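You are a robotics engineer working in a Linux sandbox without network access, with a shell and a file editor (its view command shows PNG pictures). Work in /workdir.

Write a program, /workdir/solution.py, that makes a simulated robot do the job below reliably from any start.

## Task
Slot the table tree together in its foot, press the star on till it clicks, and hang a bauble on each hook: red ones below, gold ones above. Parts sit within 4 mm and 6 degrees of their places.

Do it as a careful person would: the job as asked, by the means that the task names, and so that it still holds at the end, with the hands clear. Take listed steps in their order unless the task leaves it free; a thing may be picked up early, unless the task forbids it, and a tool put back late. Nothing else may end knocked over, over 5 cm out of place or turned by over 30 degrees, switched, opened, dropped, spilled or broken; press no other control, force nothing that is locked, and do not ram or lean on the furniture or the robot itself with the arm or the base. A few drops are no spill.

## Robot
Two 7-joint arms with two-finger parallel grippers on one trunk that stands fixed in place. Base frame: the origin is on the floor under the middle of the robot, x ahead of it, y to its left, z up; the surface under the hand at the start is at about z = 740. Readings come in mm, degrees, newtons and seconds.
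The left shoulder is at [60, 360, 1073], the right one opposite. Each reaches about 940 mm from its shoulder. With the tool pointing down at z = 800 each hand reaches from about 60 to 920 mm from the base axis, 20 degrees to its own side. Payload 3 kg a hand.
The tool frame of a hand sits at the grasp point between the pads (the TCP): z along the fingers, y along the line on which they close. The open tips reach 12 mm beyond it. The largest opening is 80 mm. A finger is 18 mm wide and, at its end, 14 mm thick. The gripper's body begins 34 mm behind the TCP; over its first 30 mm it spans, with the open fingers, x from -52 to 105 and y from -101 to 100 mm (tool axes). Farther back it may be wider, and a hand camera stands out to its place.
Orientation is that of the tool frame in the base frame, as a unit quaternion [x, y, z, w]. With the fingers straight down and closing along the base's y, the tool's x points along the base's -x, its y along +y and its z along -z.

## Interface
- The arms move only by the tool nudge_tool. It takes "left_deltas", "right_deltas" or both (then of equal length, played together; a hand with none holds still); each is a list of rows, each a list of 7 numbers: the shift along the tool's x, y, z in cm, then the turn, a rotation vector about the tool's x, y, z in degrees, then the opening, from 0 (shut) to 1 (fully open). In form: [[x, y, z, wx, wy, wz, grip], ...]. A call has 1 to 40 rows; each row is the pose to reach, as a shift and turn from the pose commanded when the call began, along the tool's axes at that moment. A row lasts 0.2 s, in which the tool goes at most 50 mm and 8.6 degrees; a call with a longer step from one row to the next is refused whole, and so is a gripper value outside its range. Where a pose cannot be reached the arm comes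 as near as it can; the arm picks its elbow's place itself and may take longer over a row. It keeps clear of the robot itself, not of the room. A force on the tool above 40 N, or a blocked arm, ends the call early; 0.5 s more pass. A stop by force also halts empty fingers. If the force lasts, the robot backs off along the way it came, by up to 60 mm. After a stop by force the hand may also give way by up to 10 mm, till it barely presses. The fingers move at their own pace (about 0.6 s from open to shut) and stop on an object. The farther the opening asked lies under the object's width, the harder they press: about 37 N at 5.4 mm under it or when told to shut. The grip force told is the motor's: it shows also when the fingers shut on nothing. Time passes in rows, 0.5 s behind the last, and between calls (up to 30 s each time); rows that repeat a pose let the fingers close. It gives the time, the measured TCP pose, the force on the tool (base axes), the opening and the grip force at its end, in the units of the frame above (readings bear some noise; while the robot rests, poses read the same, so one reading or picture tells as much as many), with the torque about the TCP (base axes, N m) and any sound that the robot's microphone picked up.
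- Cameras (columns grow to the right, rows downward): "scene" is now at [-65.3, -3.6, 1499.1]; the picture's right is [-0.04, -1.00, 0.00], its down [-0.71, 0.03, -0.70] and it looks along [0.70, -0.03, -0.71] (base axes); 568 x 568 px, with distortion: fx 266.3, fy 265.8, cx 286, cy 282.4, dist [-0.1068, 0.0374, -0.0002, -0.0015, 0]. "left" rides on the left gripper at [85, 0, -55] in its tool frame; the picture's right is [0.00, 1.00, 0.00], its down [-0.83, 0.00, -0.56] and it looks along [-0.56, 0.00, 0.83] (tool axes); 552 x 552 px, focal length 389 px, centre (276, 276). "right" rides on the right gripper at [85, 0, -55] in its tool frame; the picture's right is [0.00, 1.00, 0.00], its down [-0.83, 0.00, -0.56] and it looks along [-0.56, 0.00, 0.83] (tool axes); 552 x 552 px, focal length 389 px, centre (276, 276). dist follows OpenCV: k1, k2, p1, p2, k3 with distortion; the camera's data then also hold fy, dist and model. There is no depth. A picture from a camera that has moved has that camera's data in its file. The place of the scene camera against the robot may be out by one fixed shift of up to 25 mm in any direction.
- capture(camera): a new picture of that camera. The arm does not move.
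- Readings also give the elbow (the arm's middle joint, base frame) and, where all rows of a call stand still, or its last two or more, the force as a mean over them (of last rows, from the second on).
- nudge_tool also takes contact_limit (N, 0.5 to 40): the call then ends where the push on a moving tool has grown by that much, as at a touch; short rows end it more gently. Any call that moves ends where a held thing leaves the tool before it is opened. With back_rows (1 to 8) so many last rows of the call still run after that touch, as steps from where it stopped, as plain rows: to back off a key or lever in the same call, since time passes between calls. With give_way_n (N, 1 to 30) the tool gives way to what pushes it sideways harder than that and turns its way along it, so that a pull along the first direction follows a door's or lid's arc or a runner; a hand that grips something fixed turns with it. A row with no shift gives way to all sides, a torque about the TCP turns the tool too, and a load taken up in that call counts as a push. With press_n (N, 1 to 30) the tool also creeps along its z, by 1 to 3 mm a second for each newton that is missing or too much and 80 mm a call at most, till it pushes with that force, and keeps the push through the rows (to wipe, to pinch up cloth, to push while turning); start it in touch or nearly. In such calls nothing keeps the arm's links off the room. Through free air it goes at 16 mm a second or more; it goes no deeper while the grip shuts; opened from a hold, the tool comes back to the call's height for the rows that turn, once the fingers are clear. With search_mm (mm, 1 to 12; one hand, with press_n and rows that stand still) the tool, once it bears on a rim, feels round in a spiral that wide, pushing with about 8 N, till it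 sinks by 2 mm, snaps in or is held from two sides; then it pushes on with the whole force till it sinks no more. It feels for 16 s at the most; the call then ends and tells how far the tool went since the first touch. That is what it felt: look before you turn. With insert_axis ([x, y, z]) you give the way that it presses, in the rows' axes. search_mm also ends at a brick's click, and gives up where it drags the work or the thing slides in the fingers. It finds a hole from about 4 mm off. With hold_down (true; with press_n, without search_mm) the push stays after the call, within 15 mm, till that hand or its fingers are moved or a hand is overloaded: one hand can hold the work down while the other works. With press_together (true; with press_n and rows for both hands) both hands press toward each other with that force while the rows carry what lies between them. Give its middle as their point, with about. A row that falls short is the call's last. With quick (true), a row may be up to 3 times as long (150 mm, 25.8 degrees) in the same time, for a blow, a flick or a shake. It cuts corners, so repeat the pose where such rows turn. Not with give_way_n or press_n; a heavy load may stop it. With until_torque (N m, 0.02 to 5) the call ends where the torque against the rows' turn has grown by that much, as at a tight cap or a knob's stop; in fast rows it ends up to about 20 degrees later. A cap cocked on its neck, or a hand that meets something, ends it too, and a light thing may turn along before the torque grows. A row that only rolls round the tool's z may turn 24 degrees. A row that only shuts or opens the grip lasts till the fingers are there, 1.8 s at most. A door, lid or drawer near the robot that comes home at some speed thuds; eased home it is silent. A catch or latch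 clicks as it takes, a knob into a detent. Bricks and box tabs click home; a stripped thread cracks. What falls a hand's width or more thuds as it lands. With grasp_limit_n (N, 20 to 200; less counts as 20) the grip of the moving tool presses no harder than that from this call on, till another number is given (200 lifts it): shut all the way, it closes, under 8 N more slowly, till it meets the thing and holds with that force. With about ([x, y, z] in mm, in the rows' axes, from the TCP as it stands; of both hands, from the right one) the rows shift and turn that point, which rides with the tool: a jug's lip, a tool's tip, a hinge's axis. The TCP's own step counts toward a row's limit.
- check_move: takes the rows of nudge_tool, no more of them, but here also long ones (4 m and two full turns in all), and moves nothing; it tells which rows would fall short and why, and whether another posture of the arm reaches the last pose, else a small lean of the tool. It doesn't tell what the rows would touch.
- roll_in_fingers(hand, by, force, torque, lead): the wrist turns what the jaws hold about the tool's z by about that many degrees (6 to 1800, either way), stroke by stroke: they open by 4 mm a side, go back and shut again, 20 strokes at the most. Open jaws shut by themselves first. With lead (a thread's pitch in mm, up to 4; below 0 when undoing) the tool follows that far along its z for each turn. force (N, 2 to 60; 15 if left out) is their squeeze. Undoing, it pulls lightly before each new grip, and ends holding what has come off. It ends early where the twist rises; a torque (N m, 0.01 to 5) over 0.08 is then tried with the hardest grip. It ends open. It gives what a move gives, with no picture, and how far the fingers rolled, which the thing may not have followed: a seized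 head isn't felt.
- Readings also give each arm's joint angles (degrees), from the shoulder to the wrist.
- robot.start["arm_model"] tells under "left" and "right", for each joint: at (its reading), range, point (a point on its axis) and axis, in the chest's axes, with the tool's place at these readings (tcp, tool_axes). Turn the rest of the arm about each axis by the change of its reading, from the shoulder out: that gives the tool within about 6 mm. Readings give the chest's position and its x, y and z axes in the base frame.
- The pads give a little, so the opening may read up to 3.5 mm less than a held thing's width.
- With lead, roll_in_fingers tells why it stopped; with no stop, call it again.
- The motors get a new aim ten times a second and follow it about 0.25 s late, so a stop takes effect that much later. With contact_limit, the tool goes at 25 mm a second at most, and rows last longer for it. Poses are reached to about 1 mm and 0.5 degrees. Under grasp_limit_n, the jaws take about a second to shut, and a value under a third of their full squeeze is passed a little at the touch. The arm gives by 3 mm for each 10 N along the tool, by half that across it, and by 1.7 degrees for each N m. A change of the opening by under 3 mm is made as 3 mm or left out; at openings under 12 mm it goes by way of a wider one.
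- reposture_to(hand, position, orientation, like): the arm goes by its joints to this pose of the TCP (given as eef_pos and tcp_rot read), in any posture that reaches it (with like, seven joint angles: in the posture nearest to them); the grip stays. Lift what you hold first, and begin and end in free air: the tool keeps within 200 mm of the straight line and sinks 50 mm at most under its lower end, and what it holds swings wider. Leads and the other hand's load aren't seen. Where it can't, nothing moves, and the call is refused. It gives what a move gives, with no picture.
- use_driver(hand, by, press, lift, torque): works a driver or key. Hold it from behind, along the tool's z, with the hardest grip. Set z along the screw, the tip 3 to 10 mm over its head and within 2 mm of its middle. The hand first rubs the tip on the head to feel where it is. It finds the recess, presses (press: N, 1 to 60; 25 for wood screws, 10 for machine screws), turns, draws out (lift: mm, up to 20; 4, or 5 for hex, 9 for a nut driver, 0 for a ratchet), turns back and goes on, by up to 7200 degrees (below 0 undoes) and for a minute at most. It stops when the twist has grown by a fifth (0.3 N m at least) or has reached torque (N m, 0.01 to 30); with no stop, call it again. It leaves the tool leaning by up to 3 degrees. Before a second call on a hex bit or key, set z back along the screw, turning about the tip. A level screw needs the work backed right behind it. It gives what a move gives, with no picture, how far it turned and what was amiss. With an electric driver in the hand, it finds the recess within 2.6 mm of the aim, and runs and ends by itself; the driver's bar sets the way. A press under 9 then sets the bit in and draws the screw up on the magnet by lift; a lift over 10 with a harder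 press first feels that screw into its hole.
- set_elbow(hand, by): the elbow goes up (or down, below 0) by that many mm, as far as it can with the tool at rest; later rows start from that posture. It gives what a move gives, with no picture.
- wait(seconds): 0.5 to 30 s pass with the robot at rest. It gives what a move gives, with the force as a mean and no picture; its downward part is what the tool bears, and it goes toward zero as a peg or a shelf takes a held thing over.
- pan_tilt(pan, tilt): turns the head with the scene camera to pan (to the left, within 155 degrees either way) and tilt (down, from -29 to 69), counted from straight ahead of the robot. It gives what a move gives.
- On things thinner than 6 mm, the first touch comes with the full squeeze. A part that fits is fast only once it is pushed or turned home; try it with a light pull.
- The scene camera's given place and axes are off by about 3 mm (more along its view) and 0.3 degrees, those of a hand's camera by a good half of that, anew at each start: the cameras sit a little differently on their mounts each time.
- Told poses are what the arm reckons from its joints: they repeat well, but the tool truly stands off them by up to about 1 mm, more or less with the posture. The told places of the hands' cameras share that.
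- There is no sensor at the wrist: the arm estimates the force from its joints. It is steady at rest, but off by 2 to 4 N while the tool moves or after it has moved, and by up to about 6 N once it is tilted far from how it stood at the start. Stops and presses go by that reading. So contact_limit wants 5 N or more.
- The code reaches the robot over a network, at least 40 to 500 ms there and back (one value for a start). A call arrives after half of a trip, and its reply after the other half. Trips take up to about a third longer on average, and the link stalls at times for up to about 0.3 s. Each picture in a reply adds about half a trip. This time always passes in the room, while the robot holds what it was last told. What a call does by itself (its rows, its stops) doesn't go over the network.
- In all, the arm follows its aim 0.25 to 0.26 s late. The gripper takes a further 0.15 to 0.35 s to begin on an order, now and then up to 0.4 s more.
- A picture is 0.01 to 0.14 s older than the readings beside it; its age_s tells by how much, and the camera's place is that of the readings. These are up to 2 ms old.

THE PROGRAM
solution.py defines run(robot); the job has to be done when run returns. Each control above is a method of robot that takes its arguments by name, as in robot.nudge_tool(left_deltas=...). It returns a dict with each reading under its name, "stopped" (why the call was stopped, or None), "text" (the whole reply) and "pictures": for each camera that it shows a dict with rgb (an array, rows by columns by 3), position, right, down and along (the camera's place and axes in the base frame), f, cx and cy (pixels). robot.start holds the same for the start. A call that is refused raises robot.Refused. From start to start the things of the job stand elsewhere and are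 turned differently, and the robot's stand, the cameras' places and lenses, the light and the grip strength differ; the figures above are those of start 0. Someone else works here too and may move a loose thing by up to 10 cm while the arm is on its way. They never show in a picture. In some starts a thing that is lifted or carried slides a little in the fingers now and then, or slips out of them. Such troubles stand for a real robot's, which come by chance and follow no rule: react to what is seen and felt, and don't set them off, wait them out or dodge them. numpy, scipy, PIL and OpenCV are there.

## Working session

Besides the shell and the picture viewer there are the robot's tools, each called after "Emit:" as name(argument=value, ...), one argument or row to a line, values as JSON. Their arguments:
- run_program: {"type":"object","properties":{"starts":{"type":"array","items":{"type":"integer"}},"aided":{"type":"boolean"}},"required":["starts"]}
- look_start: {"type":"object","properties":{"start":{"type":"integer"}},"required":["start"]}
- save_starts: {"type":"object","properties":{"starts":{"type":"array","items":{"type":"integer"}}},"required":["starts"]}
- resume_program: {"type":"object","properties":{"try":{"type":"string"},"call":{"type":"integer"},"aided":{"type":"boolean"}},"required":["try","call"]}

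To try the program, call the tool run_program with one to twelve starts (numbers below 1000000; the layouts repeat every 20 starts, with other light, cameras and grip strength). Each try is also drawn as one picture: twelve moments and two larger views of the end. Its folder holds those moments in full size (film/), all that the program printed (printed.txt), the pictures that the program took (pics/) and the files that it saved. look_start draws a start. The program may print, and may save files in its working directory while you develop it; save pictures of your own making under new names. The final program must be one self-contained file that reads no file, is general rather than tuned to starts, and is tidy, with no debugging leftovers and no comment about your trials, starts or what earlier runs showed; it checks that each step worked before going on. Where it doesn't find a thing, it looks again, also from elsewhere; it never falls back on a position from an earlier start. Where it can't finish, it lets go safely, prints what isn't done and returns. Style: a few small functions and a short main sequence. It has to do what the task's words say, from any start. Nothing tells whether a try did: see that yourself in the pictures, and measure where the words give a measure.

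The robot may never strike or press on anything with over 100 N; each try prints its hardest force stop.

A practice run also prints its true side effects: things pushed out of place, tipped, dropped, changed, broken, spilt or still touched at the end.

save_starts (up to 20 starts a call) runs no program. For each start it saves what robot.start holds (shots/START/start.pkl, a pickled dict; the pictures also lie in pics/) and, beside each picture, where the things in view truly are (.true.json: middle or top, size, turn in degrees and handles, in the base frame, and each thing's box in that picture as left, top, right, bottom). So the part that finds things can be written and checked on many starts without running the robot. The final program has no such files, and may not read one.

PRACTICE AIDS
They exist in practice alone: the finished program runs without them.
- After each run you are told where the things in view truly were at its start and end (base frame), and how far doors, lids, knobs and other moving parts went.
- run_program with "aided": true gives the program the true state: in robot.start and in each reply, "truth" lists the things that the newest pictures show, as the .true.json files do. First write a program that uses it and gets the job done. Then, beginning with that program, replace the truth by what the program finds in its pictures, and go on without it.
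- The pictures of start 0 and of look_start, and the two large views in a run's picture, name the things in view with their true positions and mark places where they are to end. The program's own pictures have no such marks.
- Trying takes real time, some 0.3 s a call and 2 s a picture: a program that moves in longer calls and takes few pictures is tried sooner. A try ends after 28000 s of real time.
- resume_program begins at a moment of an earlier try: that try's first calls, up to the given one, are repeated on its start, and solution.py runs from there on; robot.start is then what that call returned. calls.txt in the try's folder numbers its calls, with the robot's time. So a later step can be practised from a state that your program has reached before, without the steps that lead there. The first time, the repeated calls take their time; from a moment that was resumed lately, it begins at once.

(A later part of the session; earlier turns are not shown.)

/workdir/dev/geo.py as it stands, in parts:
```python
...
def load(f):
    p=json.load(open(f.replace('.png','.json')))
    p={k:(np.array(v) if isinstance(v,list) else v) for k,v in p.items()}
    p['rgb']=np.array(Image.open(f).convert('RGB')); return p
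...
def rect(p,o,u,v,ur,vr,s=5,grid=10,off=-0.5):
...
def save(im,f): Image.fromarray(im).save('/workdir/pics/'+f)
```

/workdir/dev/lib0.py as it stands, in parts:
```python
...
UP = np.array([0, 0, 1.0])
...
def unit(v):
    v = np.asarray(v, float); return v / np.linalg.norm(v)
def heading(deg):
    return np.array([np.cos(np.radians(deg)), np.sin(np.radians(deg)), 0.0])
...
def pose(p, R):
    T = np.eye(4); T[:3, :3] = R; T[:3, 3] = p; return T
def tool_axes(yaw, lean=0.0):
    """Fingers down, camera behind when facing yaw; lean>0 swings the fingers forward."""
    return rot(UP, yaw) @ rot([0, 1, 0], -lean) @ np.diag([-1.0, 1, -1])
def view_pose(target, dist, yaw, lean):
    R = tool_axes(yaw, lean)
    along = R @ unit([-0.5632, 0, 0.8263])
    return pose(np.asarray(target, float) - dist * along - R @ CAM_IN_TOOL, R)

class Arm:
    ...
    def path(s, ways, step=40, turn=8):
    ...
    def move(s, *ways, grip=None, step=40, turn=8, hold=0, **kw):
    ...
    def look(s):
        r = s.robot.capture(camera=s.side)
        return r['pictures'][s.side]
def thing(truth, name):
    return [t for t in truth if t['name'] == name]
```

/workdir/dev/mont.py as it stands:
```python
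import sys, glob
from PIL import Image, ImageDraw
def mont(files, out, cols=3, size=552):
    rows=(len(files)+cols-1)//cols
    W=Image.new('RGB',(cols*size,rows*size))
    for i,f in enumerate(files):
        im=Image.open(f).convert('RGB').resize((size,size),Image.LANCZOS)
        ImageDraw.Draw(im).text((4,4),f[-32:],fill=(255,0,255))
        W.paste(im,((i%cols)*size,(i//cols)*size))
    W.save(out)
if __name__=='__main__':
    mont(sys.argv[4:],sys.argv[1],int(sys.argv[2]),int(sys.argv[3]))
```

View /workdir/pics/r.png

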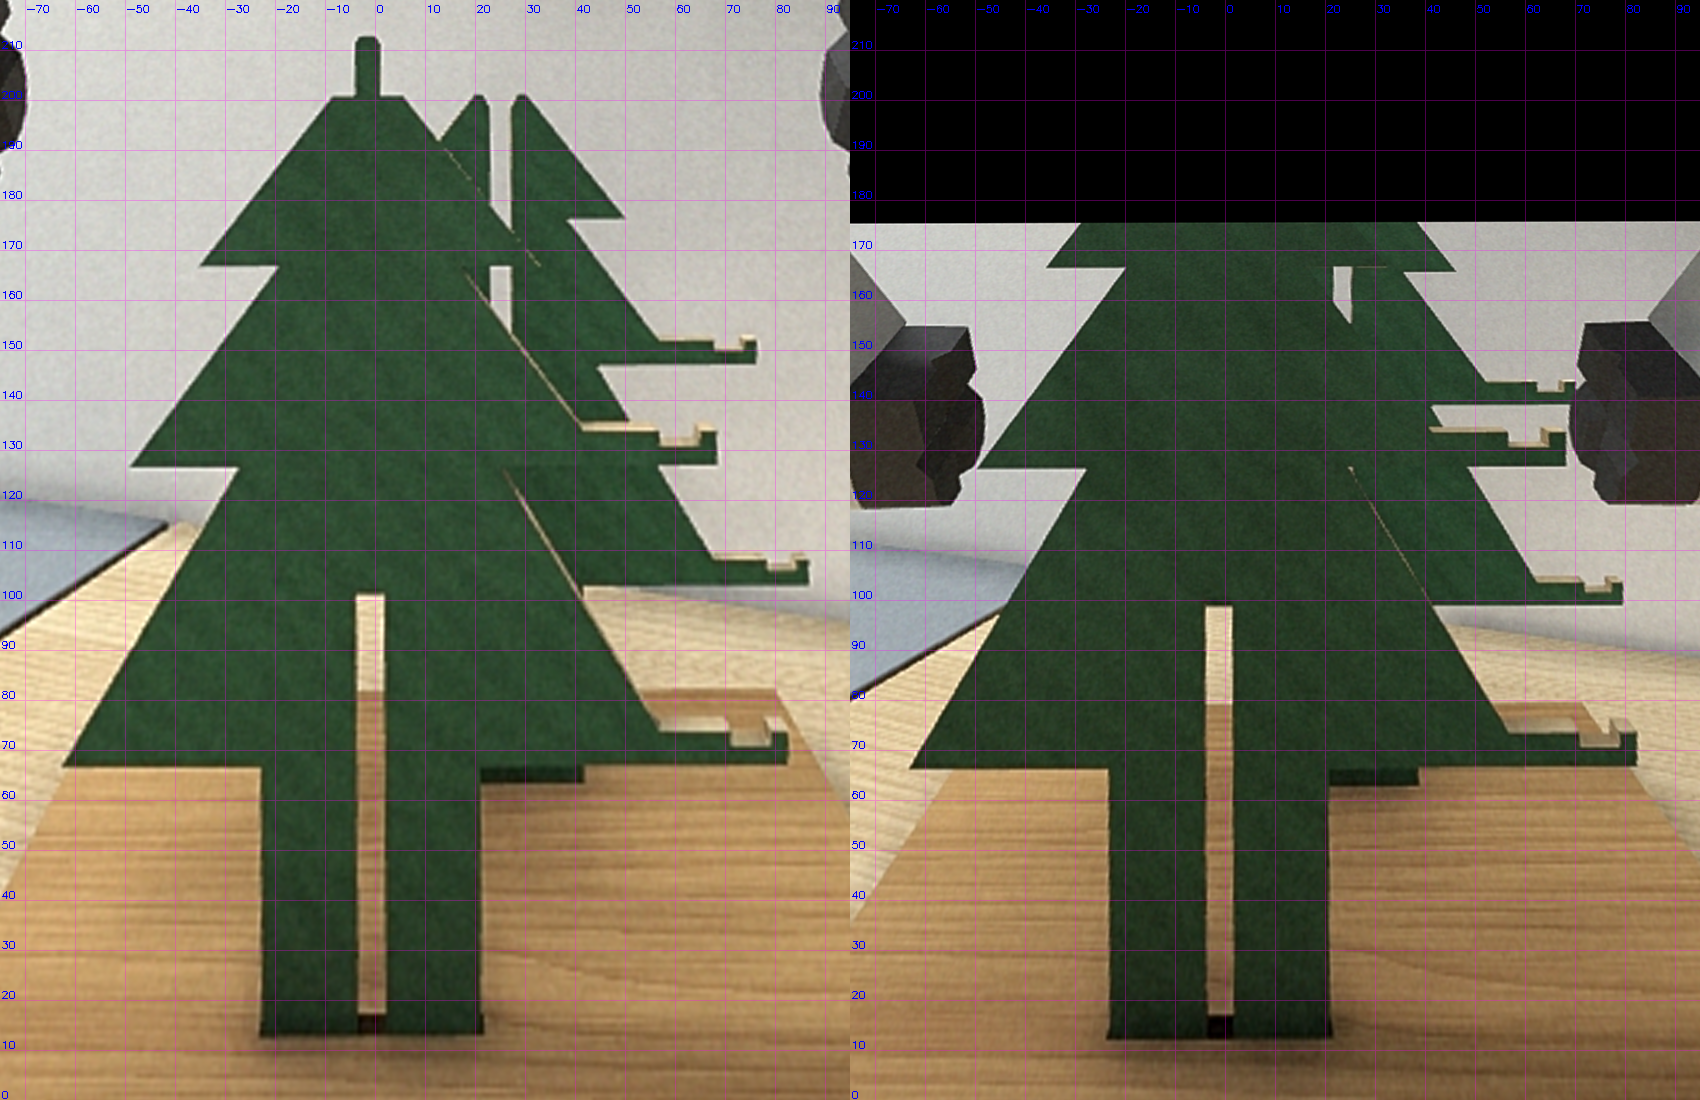

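```bash
cd /workdir; python3 - <<'E'
import sys; sys.path.insert(0,'/workdir/dev')
from geo import *
P='/workdir/runs/003_start18/pics/'
a=rect(load(P+'025_right.png'),[677,27,761],heading(-146),heading(-56),(-55,55),(-55,55),s=8)
b=rect(load(P+'033_right.png'),[502,-182,753],heading(-55),UP,(-20,20),(-10,100),s=8,grid=5)
b2=rect(load(P+'033_right.png'),[551,-147,753],heading(-55),UP,(-20,20),(-10,100),s=8,grid=5)
c=rect(load(P+'030_right.png'),np.array([537,-231,756])+4*heading(125),heading(35),UP,(-28,28),(-10,100),s=8,grid=5)
save(np.hstack([a,b,b2,c]),'r.png')
E
```

```text
(no output)
```

View /workdir/pics/r.png

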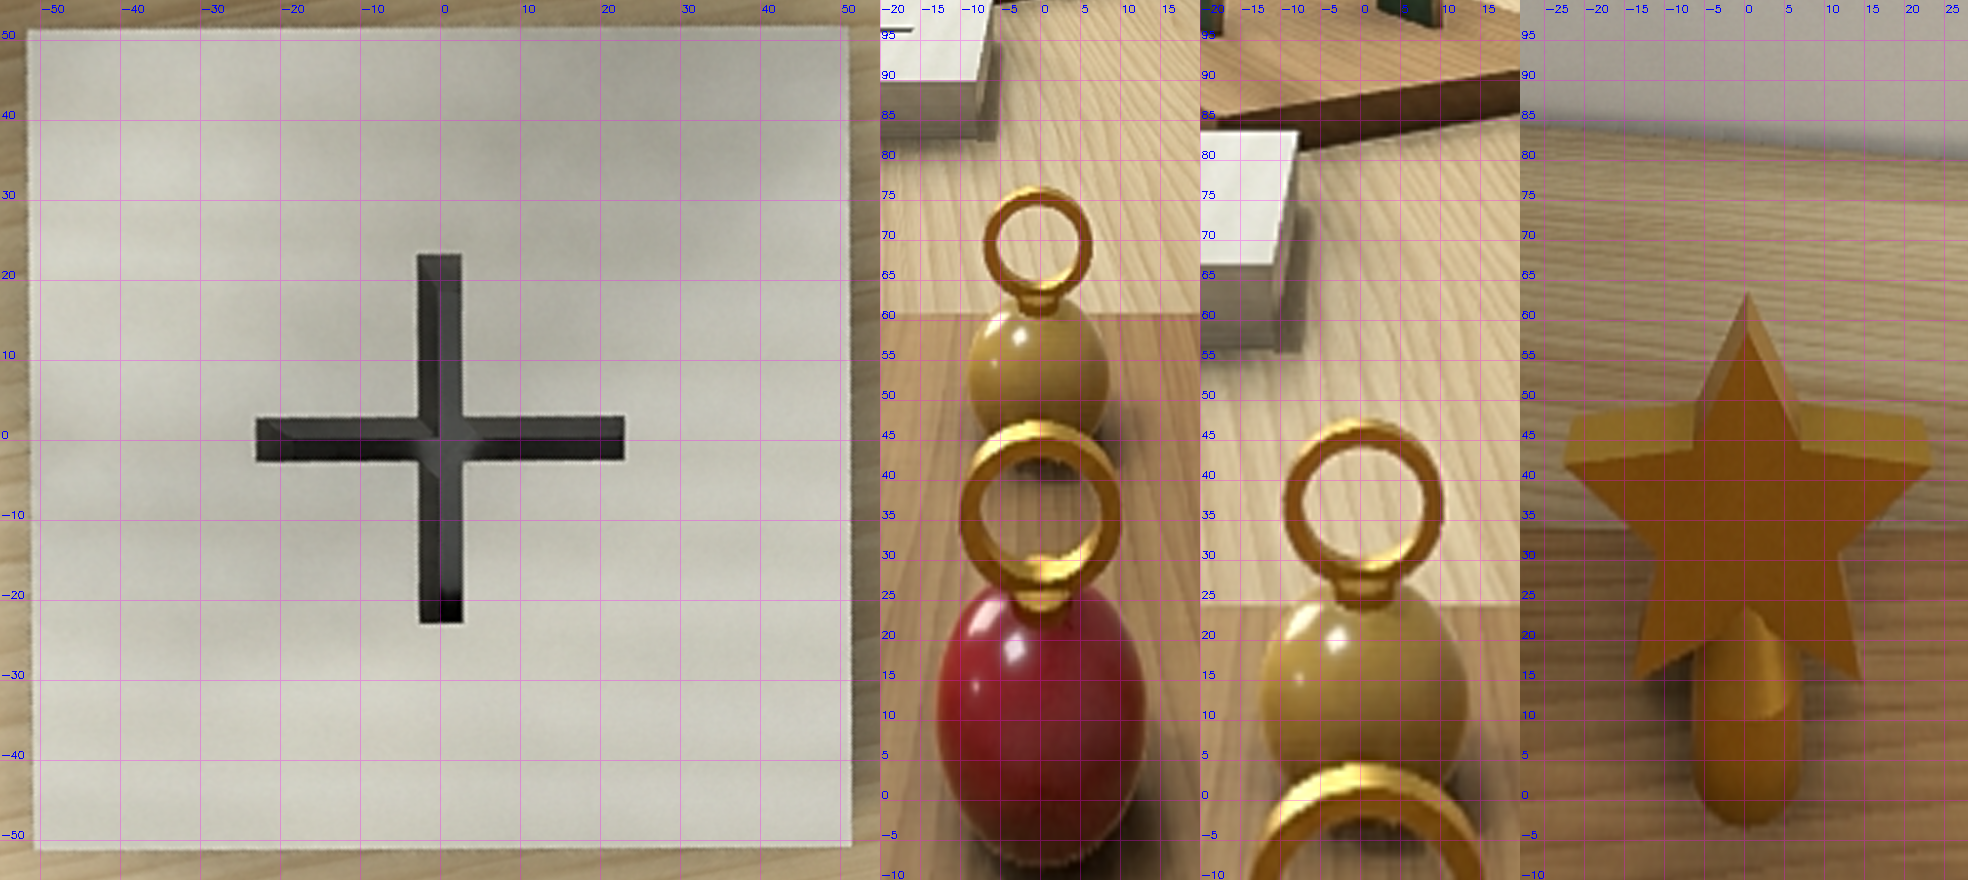

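View /workdir/runs/003_start18/film.png

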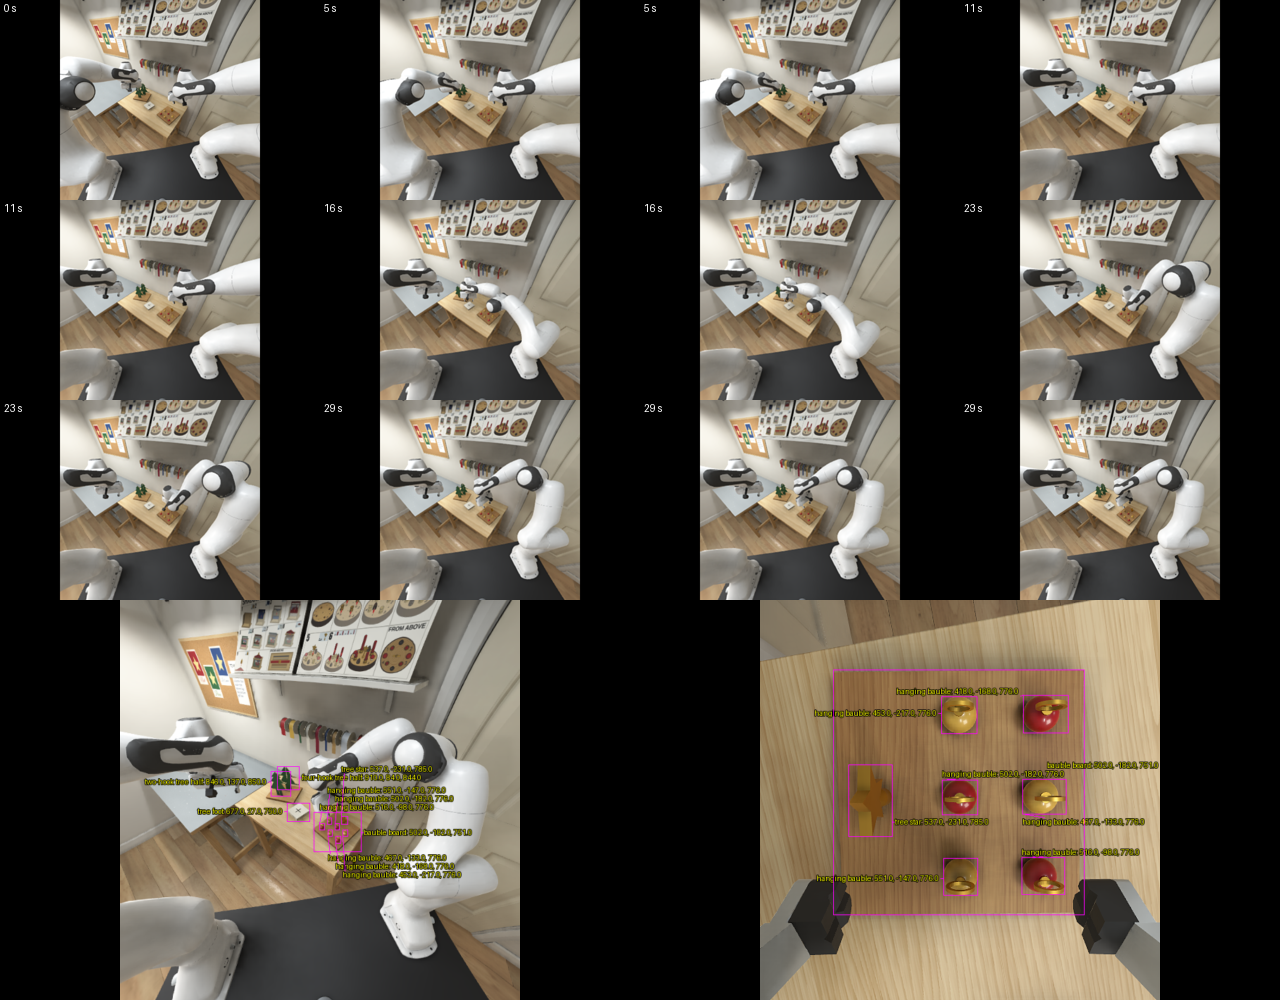

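```bash
cd /workdir; cat > dev/ex2.py <<'E'
def run(robot):
    tr = robot.start['truth']
    L, R = Arm(robot, 'left'), Arm(robot, 'right')
    foot = thing(tr, 'tree foot')[0]; rack = thing(tr, 'tree board')[0]; bb = thing(tr, 'bauble board')[0]
    # look at the left gripper from its side and front
    L.move(pose([520, 150, 980], tool_axes(0)), grip=0.4)
    R.move(view_pose([520, 150, 1040], 330, 90, 50), hold=2); R.look()
    L.move(pose([520, 150, 980], tool_axes(90)), hold=2); R.look()
    R.move(pose([450, -250, 1050], tool_axes(0)))
    # wall
    L.move(pose([600, 150, 1050], tool_axes(-30, 55)), hold=2); L.look()
    L.move(pose([500, 0, 1050], tool_axes(-30, 55)), hold=2); L.look()
    L.move(pose([500, 0, 1200], tool_axes(-30, 75)), hold=2); L.look()
    L.move(pose([600, 150, 1200], tool_axes(-30, 75)), hold=2); L.look()
    L.move(pose([600, 150, 1000], tool_axes(0)), grip=0)
    # push rack sideways at its near edge
    n = heading(rack['yaw'] - 90); c = np.array(rack['centre'])
    p = c + n * (85 + 25); p[2] = 758
    T = pose(p, tool_axes(rack['yaw'] + 90, 15))
    L.move(pose(p + [0, 0, 150], T[:3, :3])); L.move(T, hold=2)
    r = L.move(pose(p - n * 30, T[:3, :3]), step=3, contact_limit=20)
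    print('rack', r['text'][:600]); print(p - n * 30)
    L.move(T); L.move(pose(p + [0, 0, 150], T[:3, :3]))
    n = heading(foot['yaw'] - 90); c = np.array(foot['centre'])
    p = c + n * (50 + 25); p[2] = 758
    T = pose(p, tool_axes(foot['yaw'] + 90, 0))
    L.move(pose(p + [0, 0, 150], T[:3, :3])); L.move(T, hold=2)
    r = L.move(pose(p - n * 30, T[:3, :3]), step=3, contact_limit=20)
    print('foot', r['text'][:600]); print(p - n * 30)
    L.move(T); L.move(pose(p + [0, 0, 150], T[:3, :3]))
    L.move(pose([500, 300, 1100], tool_axes(0)))
    print(robot.capture(camera='scene')['truth'])
E
cat dev/lib0.py dev/ex2.py > solution.py
```

```text
(no output)
```

Emit:
run_program(
  starts=[18],
  aided=true,
)

```text
start 18: the program ran to its end; ended at 47 s after 27 calls; force stops 0; side effects: none; picture: runs/004_start18/film.png
truly, at the start (base frame, mm): tree foot middle [677.0, 27.0, 750.0], turned -146.0 degrees; four-hook tree half middle [910.0, 84.0, 844.0], turned -115.0 degrees; two-hook tree half middle [846.0, 137.0, 850.0], turned -115.0 degrees; hanging bauble middle [516.0, -98.0, 776.0], turned -145.0 degrees; hanging bauble middle [502.0, -182.0, 776.0], turned -145.0 degrees; hanging bauble middle [467.0, -133.0, 776.0], turned -145.0 degrees; hanging bauble middle [551.0, -147.0, 776.0], turned -145.0 degrees; hanging bauble middle [418.0, -168.0, 776.0], turned -145.0 degrees; hanging bauble middle [453.0, -217.0, 776.0], turned -145.0 degrees; tree star middle [537.0, -231.0, 785.0], turned 125.0 degrees; bauble board middle [502.0, -182.0, 751.0], turned -145.0 degrees; tree board middle [880.0, 115.0, 748.0], turned -115.0 degrees
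truly, at the end (base frame, mm): tree foot middle [685.0, 15.0, 750.0], turned -146.0 degrees; four-hook tree half middle [929.0, 75.0, 844.0], turned -115.0 degrees; two-hook tree half middle [861.0, 130.0, 850.0], turned -115.0 degrees; hanging bauble middle [516.0, -98.0, 776.0], turned -145.0 degrees; hanging bauble middle [502.0, -182.0, 776.0], turned -145.0 degrees; hanging bauble middle [467.0, -133.0, 776.0], turned -145.0 degrees; hanging bauble middle [551.0, -147.0, 776.0], turned -145.0 degrees; hanging bauble middle [418.0, -168.0, 776.0], turned -145.0 degrees; hanging bauble middle [453.0, -217.0, 776.0], turned -145.0 degrees; tree star middle [537.0, -231.0, 785.0], turned 125.0 degrees; bauble board middle [502.0, -182.0, 751.0], turned -145.0 degrees
 [0.0, 1.0, 0.0, 0.002]
right_force: [2.1, 1.5, -0.4]
right_torque: [-0.38, 0.2, 0.22]
right_gripper_width: 80.0
right_finger_force: 0.1
right_joint angles: [14.0, -23.6, 1.7, 146.4, 0.7, 56.9, 15.1]
right_elbow: [10.1, -370.0, 1396.0]
left joi
[807.5  148.81 758.  ]
foot time_s: 42.3
left_eef_pos: [652.1, 64.5, 757.8]
left_tcp_rot: [0.471, 0.882, 0.0, 0.0]
left_force: [0.2, -0.1, 0.3]
left_torque: [0.13, 0.26, -0.22]
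left_gripper_width: 0.0
left_finger_force: 24.3
left_joint angles: [30.2, 46.4, -3.9, 98.6, 4.8, 35.1, -32.6]
left_elbow: [310.0, 221.0, 1230.9]
right_eef_pos: [450.2, -250.3, 1049.8]
right_tcp_rot: [0.0, 1.0, 0.0, 0.002]
right_force: [0.5, 0.6, -2.6]
right_torque: [-0.29, -0.03, 0.07]
right_gripper_width: 80.0
right_finger_force: 0.1
right_joint angles: [14.0, -23.6, 1.7, 146.4, 0.7, 56.9, 15.1]
right_elbow: [10.1, -370.0, 1396.0]
left joints all
[651.84  64.31 758.  ]
[{'name': 'tree foot', 'centre': [685.0, 15.0, 750.0], 'size': [100.0, 100.0, 21.0], 'yaw': -146.0, 'tilt': 0, 'foot_top_z': [740.0, 761.0]}, {'name': 'four-hook tree half', 'centre': [929.0, 75.0, 844.0], 'size': [167.0, 5.0, 200.0], 'yaw': -115.0, 'tilt': 3, 'foot_top_z': [744.0, 944.0]}, {'name': 'two-hook tree half', 'centre': [861.0, 130.0, 850.0], 'size': [146.0, 5.0, 212.0], 'yaw': -115.0, 'tilt': 0, 'foot_top_z': [744.0, 956.0]}, {'name': 'hanging bauble', 'centre': [516.0, -98.0, 776.0], 'size': [26.0, 26.0, 46.0], 'yaw': -145.0, 'tilt': 0, 'foot_top_z': [753.0, 800.0]}, {'name': 'hanging bauble', 'centre': [502.0, -182.0, 776.0], 'size': [26.0, 26.0, 46.0], 'yaw': -145.0, 'tilt': 0, 'foot_top_z': [753.0, 800.0]}, {'name': 'hanging bauble', 'centre': [467.0, -133.0, 776.0], 'size': [26.0, 26.0, 46.0], 'yaw': -145.0, 'tilt': 0, 'foot_top_z': [753.0, 800.0]}, {'name': 'hanging bauble', 'centre': [551.0, -147.0, 776.0], 'size': [26.0, 26.0, 46.0], 'yaw': -145.0, 'tilt': 0, 'foot_top_z': [753.0, 800.0]}, {'name': 'hanging bauble', 'centre': [418.0, -168.0, 776.0], 'size': [26.0, 26.0, 46.0], 'yaw': -145.0, 'tilt': 0, 'foot_top_z': [753.0, 800.0]}, {'name': 'hanging bauble', 'centre': [453.0, -217.0, 776.0], 'size': [26.0, 26.0, 46.0], 'yaw': -145.0, 'tilt': 0, 'foot_top_z': [753.0, 800.0]}, {'name':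 'tree star', 'centre': [537.0, -231.0, 785.0], 'size': [14.0, 46.0, 58.0], 'yaw': 125.0, 'tilt': 0, 'foot_top_z': [756.0, 814.0]}, {'name': 'bauble board', 'centre': [502.0, -182.0, 751.0], 'size': [190.0, 190.0, 22.0], 'yaw': -145.0, 'tilt': 0, 'foot_top_z': [740.0, 762.0]}]
```

```bash
cd /workdir; head -c 700 runs/004_start18/printed.txt; ls runs/004_start18/pics/*.png; python3 dev/mont.py pics/m.png 3 552 $(ls runs/004_start18/pics/*.png | grep -v 000_ | head -6)
```

```text
rack time_s: 33.9
left_eef_pos: [807.4, 148.6, 758.2]
left_tcp_rot: [0.216, 0.968, -0.03, 0.126]
left_force: [-1.0, -0.2, -0.5]
left_torque: [-0.17, 0.17, -0.01]
left_gripper_width: 0.0
left_finger_force: 24.0
left_joint angles: [21.5, 60.7, -7.4, 75.8, 16.7, 29.9, -20.0]
left_elbow: [358.0, 253.8, 1155.8]
right_eef_pos: [450.3, -250.3, 1049.8]
right_tcp_rot: [0.0, 1.0, 0.0, 0.002]
right_force: [2.1, 1.5, -0.4]
right_torque: [-0.38, 0.2, 0.22]
right_gripper_width: 80.0
right_finger_force: 0.1
right_joint angles: [14.0, -23.6, 1.7, 146.4, 0.7, 56.9, 15.1]
right_elbow: [10.1, -370.0, 1396.0]
left joi
[807.5  148.81 758.  ]
foot time_s: 42.3
left_eef_pos: [652.1, 64.5, 757.8]
left_tcp_rot: [0.4runs/004_start18/pics/000_left.png
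runs/004_start18/pics/000_right.png
runs/004_start18/pics/000_scene.png
runs/004_start18/pics/003_right.png
runs/004_start18/pics/006_right.png
runs/004_start18/pics/011_left.png
runs/004_start18/pics/013_left.png
runs/004_start18/pics/015_left.png
runs/004_start18/pics/018_left.png
runs/004_start18/pics/034_scene.png
```

View /workdir/pics/m.png

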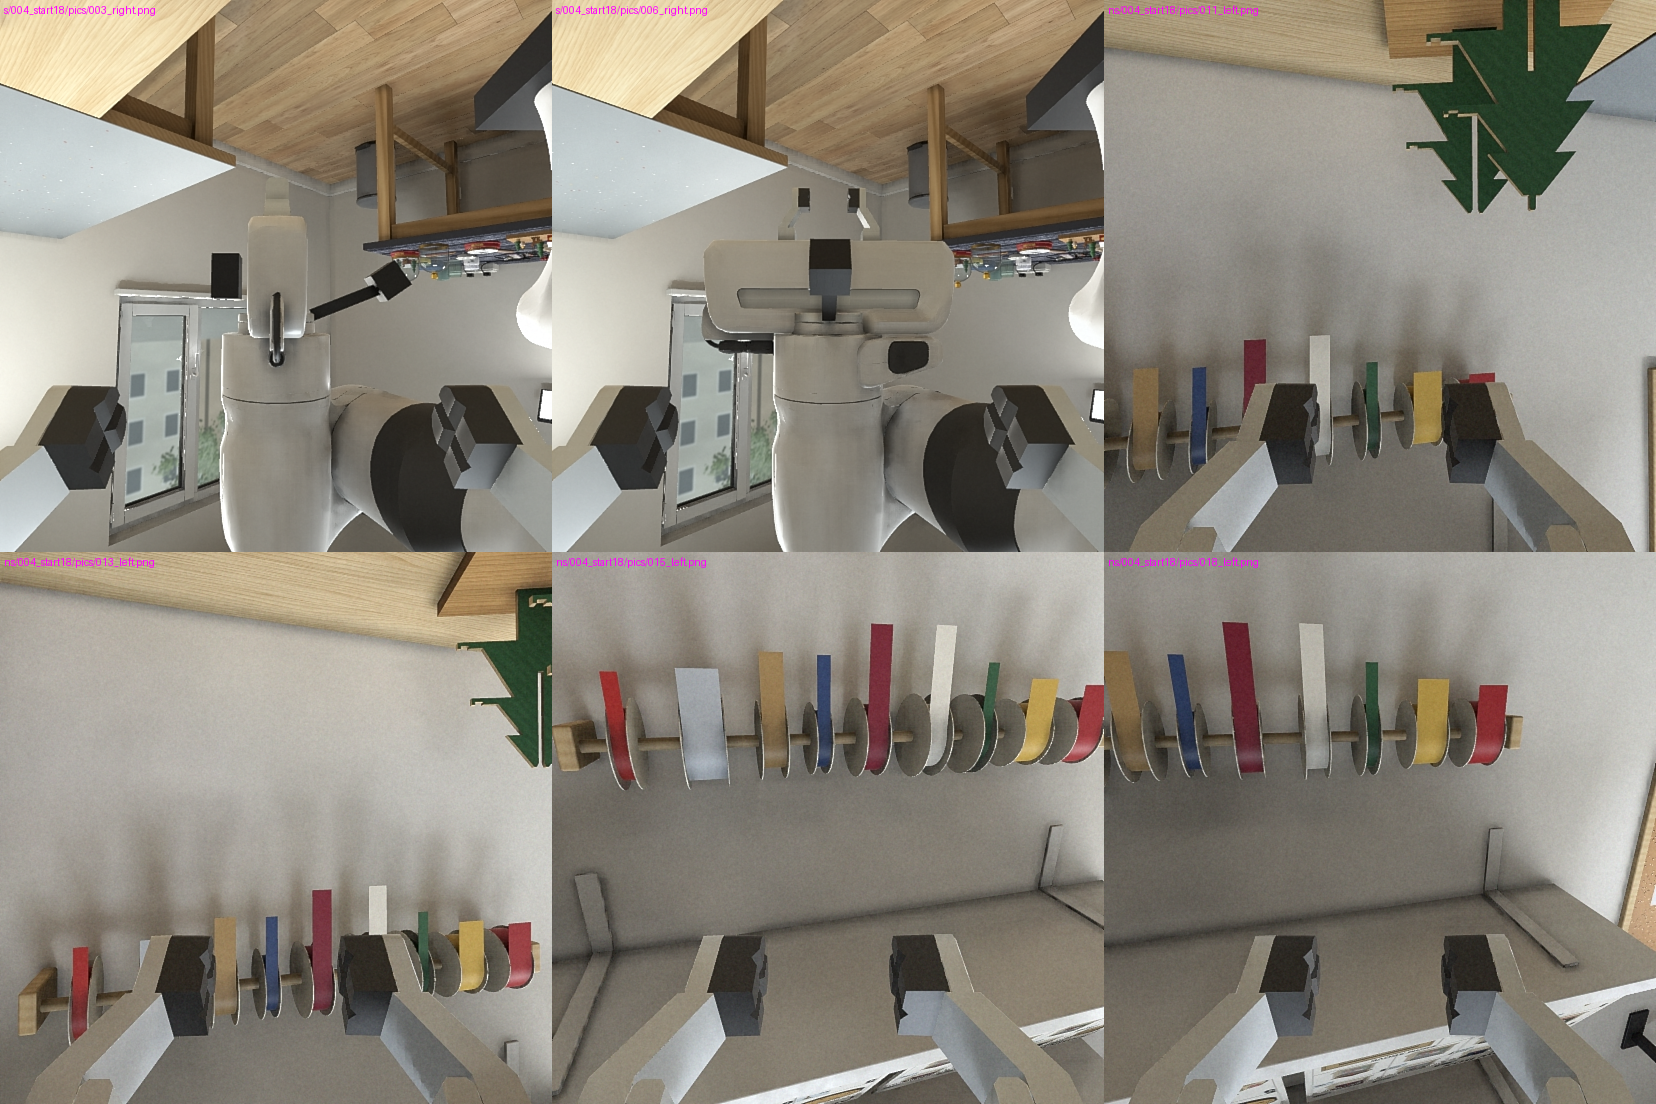

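```bash
cd /workdir; python3 - <<'E'
import sys; sys.path.insert(0,'/workdir/dev')
from geo import *
P='/workdir/runs/004_start18/pics/'
def ray(p,uv):
    uv=np.array(uv,float)
    if 'dist' in p:
        K=np.array([[p['f'],0,p['cx']],[0,p['fy'],p['cy']],[0,0,1]])
        x,y=cv2.undistortPoints(uv.reshape(1,1,2),K,p['dist'])[0,0]
    else: x,y=(uv-[p['cx'],p['cy']])/p['f']
    return unit(p['along']+x*p['right']+y*p['down'])
def tri(*a):
    A=np.zeros((3,3));b=np.zeros(3)
    for p,uv in a:
        d=ray(p,uv);M=np.eye(3)-np.outer(d,d);A+=M;b+=M@p['position']
    return np.linalg.solve(A,b)
def onz(p,uv,z):
    d=ray(p,uv); return p['position']+d*(z-p['position'][2])/d[2]
a,b,c,d=[load(P+f'{n:03d}_left.png') for n in (11,13,15,18)]
print('maroon tip',tri((a,(151,340)),(b,(322,338)),(c,(330,72)),(d,(132,70))))
print('white tip',tri((a,(216,336)),(b,(378,334)),(c,(395,73)),(d,(207,71))))
print('tan tip',tri((a,(42,368)),(b,(225,366)),(c,(219,100))))
print('red tip',tri((b,(81,395)),(c,(56,120))))
print('red2 tip',tri((a,(378,373)),(b,(520,371)),(d,(389,133))))
print('bracket tip',tri((c,(504,273)),(d,(392,276))))
print('bracket top',tri((c,(495,337)),(d,(388,340))))
print('table edge',onz(b,(0,33),740),onz(b,(455,95),740),onz(a,(0,48),740),onz(a,(290,85),740))
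# gripper side profile
r=load(P+'003_right.png')
im=rect(r,[520,150,980],[-1,0,0],UP,(-120,130),(-20,240),s=3)
r=load(P+'006_right.png')
im2=rect(r,[520,150,980],[-1,0,0],UP,(-120,130),(-20,240),s=3)
save(np.hstack([im,im2]),'r.png')
s=load(P+'034_scene.png')
Image.fromarray(s['rgb']).resize((1136,1136),Image.LANCZOS).save('/workdir/pics/s.png')
E
```

```text
maroon tip [ 808.6  -120.69 1074.19]
white tip [ 856.13  -73.03 1072.38]
tan tip [ 739.57 -198.31 1099.62]
red tip [ 641.91 -290.55 1118.18]
red2 tip [ 992.5    67.38 1125.14]
bracket tip [1119.63   58.01 1332.16]
bracket top [1114.78   63.79 1441.1 ]
table edge [ 636.24 -429.31  740.  ] [1042.9    -9.71  740.  ] [ 751.26 -310.16  740.  ] [997.23 -55.79 740.  ]
```

View /workdir/pics/r.png

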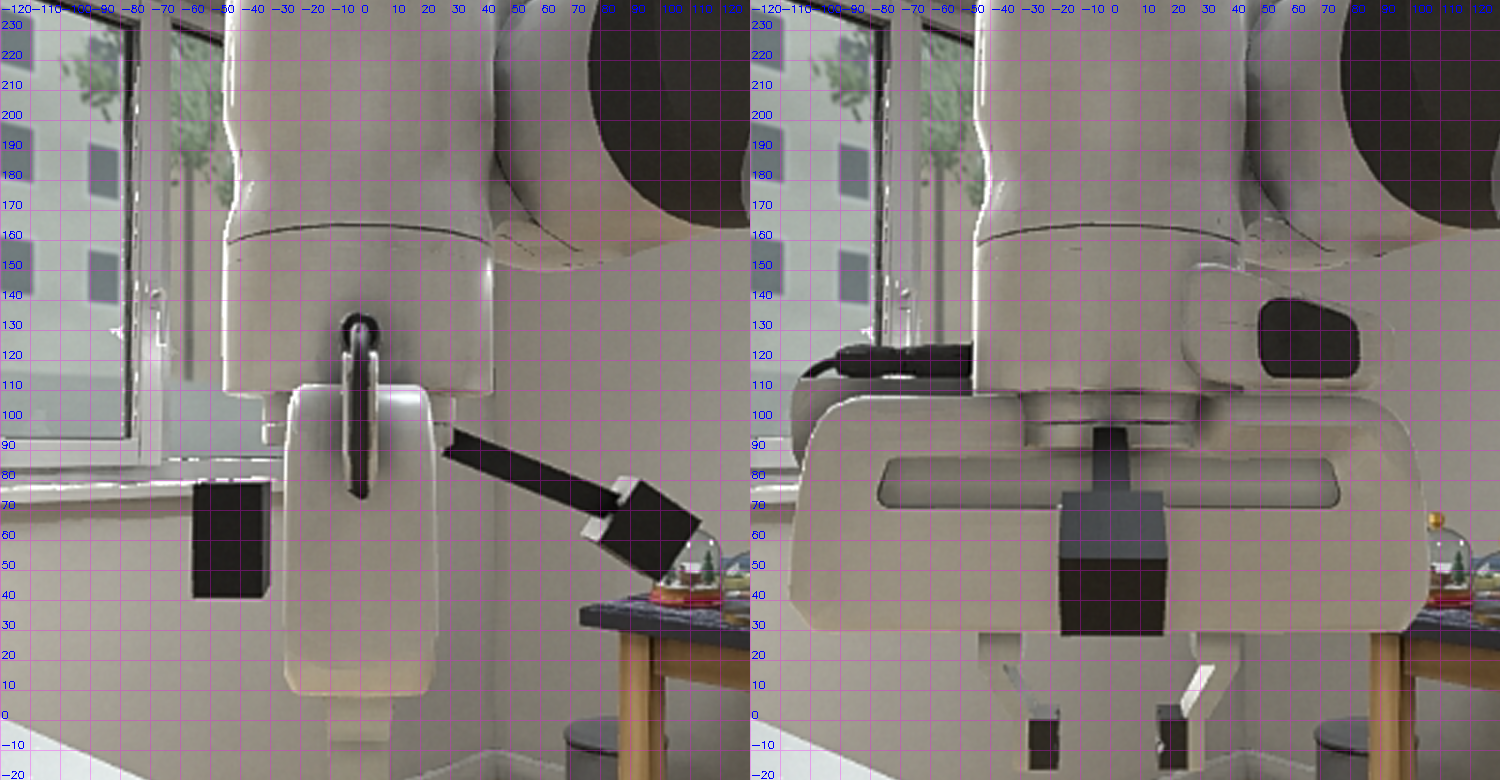

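```bash
cd /workdir; cat > dev/lay.py <<'E'
import json,sys; sys.path.insert(0,'/workdir/dev')
from geo import *
def layout(s):
    th={}
    for c in ['scene','left','right']:
        for t in json.load(open(f'/workdir/shots/{s}/pics/000_{c}.true.json'))['things']: th[t['name']]=t
    return th
S={'left':np.array([60,360,1073.]),'right':np.array([60,-360,1073.])}
def margin(side,p,z):
    F=p-207*z; d=S[side]-F; a=d@z; r=np.linalg.norm(d-a*z)
    return 719.4-np.hypot(a,r-88)
def ray(p,uv):
    uv=np.array(uv,float)
    if 'dist' in p:
        K=np.array([[p['f'],0,p['cx']],[0,p['fy'],p['cy']],[0,0,1]])
        x,y=cv2.undistortPoints(uv.reshape(1,1,2),K,p['dist'])[0,0]
    else: x,y=(uv-[p['cx'],p['cy']])/p['f']
    return unit(p['along']+x*p['right']+y*p['down'])
E
python3 - <<'E'
import sys; sys.path.insert(0,'/workdir/dev')
from lay import *
for s in range(20):
    th=layout(s); out=f'{s:2d} yaw {th["two-hook tree half"]["yaw"]:5.0f}'
    for nm,off in (('four-hook tree half',0),('two-hook tree half',-10.75)):
        t=th[nm]; u=heading(t['yaw']); n=heading(t['yaw']+90); o=np.array(t['centre'][:2]+[744.])+off*u
        out+=' | '+nm[:4]
        for side,l,uu,vv in (('left',0,0,178),('left',30,15,175),('left',55,25,165),('right',55,25,165),('right',80,35,150)):
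            z=-(UP*np.cos(np.radians(l))+u*np.sin(np.radians(l)))
            out+=f' {side[0]}F{l}:{margin(side,o+uu*u+vv*UP,z):4.0f}'
        for l in (35,55):
            z=-UP*np.cos(np.radians(l))+n*np.sin(np.radians(l))
            out+=f' T{l}:{margin("left",o+166*UP,z):4.0f}'
    print(out)
ims=[]
for s in range(20):
    p=load(f'/workdir/shots/{s}/pics/000_scene.png')
    ims.append(rect(p,[0,0,740],[0,-1,0],[1,0,0],(-600,560),(100,1260),s=1/3,grid=100))
save(np.vstack([np.hstack(ims[i*5:i*5+5]) for i in range(4)]),'r.png')
E
```

```text
 0 yaw  -131 | four lF0:  12 lF30:  64 lF55:  85 rF55:  -5 rF80:  -1 T35: 104 T55: 127 | two- lF0:  62 lF30: 123 lF55: 148 rF55: -21 rF80: -23 T35: 149 T55: 172
 1 yaw  -153 | four lF0: -95 lF30: -16 lF55:  21 rF55: -25 rF80: -38 T35: -21 T55:   0 | two- lF0: -66 lF30:  20 lF55:  59 rF55: -61 rF80: -66 T35:  -0 T55:  19
 2 yaw  -149 | four lF0:  53 lF30: 129 lF55: 163 rF55:  50 rF80:  43 T35: 128 T55: 149 | two- lF0:  83 lF30: 167 lF55: 205 rF55:   7 rF80:   7 T35: 149 T55: 167
 3 yaw  -116 | four lF0:   6 lF30:  31 lF55:  35 rF55: -29 rF80: -16 T35: 106 T55: 128 | two- lF0:  72 lF30: 104 lF55: 113 rF55: -20 rF80:  -9 T35: 170 T55: 192
 4 yaw  -167 | four lF0: -29 lF30:  66 lF55: 107 rF55:  21 rF80:  29 T35:  24 T55:  38 | two- lF0: -21 lF30:  78 lF55: 120 rF55: -38 rF80: -28 T35:  20 T55:  31
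 5 yaw  -164 | four lF0: -36 lF30:  58 lF55:  99 rF55:   1 rF80:   7 T35:  19 T55:  34 | two- lF0: -25 lF30:  73 lF55: 115 rF55: -54 rF80: -45 T35:  19 T55:  30
 6 yaw  -165 | four lF0:  -5 lF30:  87 lF55: 127 rF55:  39 rF80:  46 T35:  50 T55:  66 | two- lF0:   5 lF30: 103 lF55: 144 rF55: -19 rF80:  -9 T35:  50 T55:  62
 7 yaw  -146 | four lF0:-110 lF30: -44 lF55: -13 rF55: -18 rF80: -21 T35: -27 T55:  -3 | two- lF0: -71 lF30:   2 lF55:  36 rF55: -43 rF80: -53 T35:   7 T55:  30
 8 yaw  -146 | four lF0: -62 lF30:   5 lF55:  35 rF55:  11 rF80:   5 T35:  21 T55:  45 | two- lF0: -23 lF30:  52 lF55:  86 rF55: -16 rF80: -30 T35:  54 T55:  77
 9 yaw  -127 | four lF0: -98 lF30: -63 lF55: -51 rF55: -34 rF80: -22 T35:  -1 T55:  23 | two- lF0: -37 lF30:   6 lF55:  22 rF55: -30 rF80: -21 T35:  59 T55:  82
10 yaw  -138 | four lF0:   2 lF30:  63 lF55:  90 rF55:   3 rF80:  -0 T35:  88 T55: 112 | two- lF0:  45 lF30: 115 lF55: 146 rF55: -22 rF80: -33 T35: 125 T55: 148
11 yaw  -105 | four lF0:-118 lF30:-128 lF55:-145 rF55: -80 rF80: -70 T35: -15 T55:   6 | two- lF0: -38 lF30: -44 lF55: -59 rF55: -36 rF80: -25 T35:  66 T55:  86
12 yaw  -111 | four lF0: -25 lF30: -21 lF55: -28 rF55: -11 rF80:   1 T35:  78 T55:  98 | two- lF0:  50 lF30:  60 lF55:  55 rF55:  14 rF80:  26 T35: 152 T55: 172
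13 yaw  -161 | four lF0:  -9 lF30:  80 lF55: 119 rF55:  33 rF80:  37 T35:  53 T55:  70 | two- lF0:   7 lF30: 102 lF55: 143 rF55: -19 rF80: -12 T35:  59 T55:  73
14 yaw  -100 | four lF0:  -9 lF30: -24 lF55: -45 rF55: -35 rF80: -25 T35:  95 T55: 114 | two- lF0:  72 lF30:  61 lF55:  41 rF55:   7 rF80:  18 T35: 176 T55: 194
15 yaw  -105 | four lF0: -16 lF30: -16 lF55: -27 rF55: -51 rF80: -39 T35:  87 T55: 107 | two- lF0:  61 lF30:  66 lF55:  58 rF55: -19 rF80:  -7 T35: 164 T55: 182
16 yaw  -115 | four lF0: -81 lF30: -73 lF55: -78 rF55: -21 rF80:  -9 T35:  22 T55:  43 | two- lF0:  -7 lF30:   7 lF55:   4 rF55:   4 rF80:  17 T35:  95 T55: 116
17 yaw  -135 | four lF0:  -9 lF30:  40 lF55:  59 rF55:  43 rF80:  47 T35:  85 T55: 108 | two- lF0:  45 lF30: 102 lF55: 126 rF55:  28 rF80:  26 T35: 134 T55: 158
18 yaw  -115 | four lF0: -88 lF30: -80 lF55: -85 rF55: -27 rF80: -14 T35:  15 T55:  36 | two- lF0: -14 lF30:   0 lF55:  -2 rF55:   0 rF80:  13 T35:  89 T55: 109
19 yaw  -125 | four lF0:  -7 lF30:  29 lF55:  40 rF55:   4 rF80:  14 T35:  90 T55: 113 | two- lF0:  54 lF30:  98 lF55: 114 rF55:   3 rF80:  10 T35: 149 T55: 172
```

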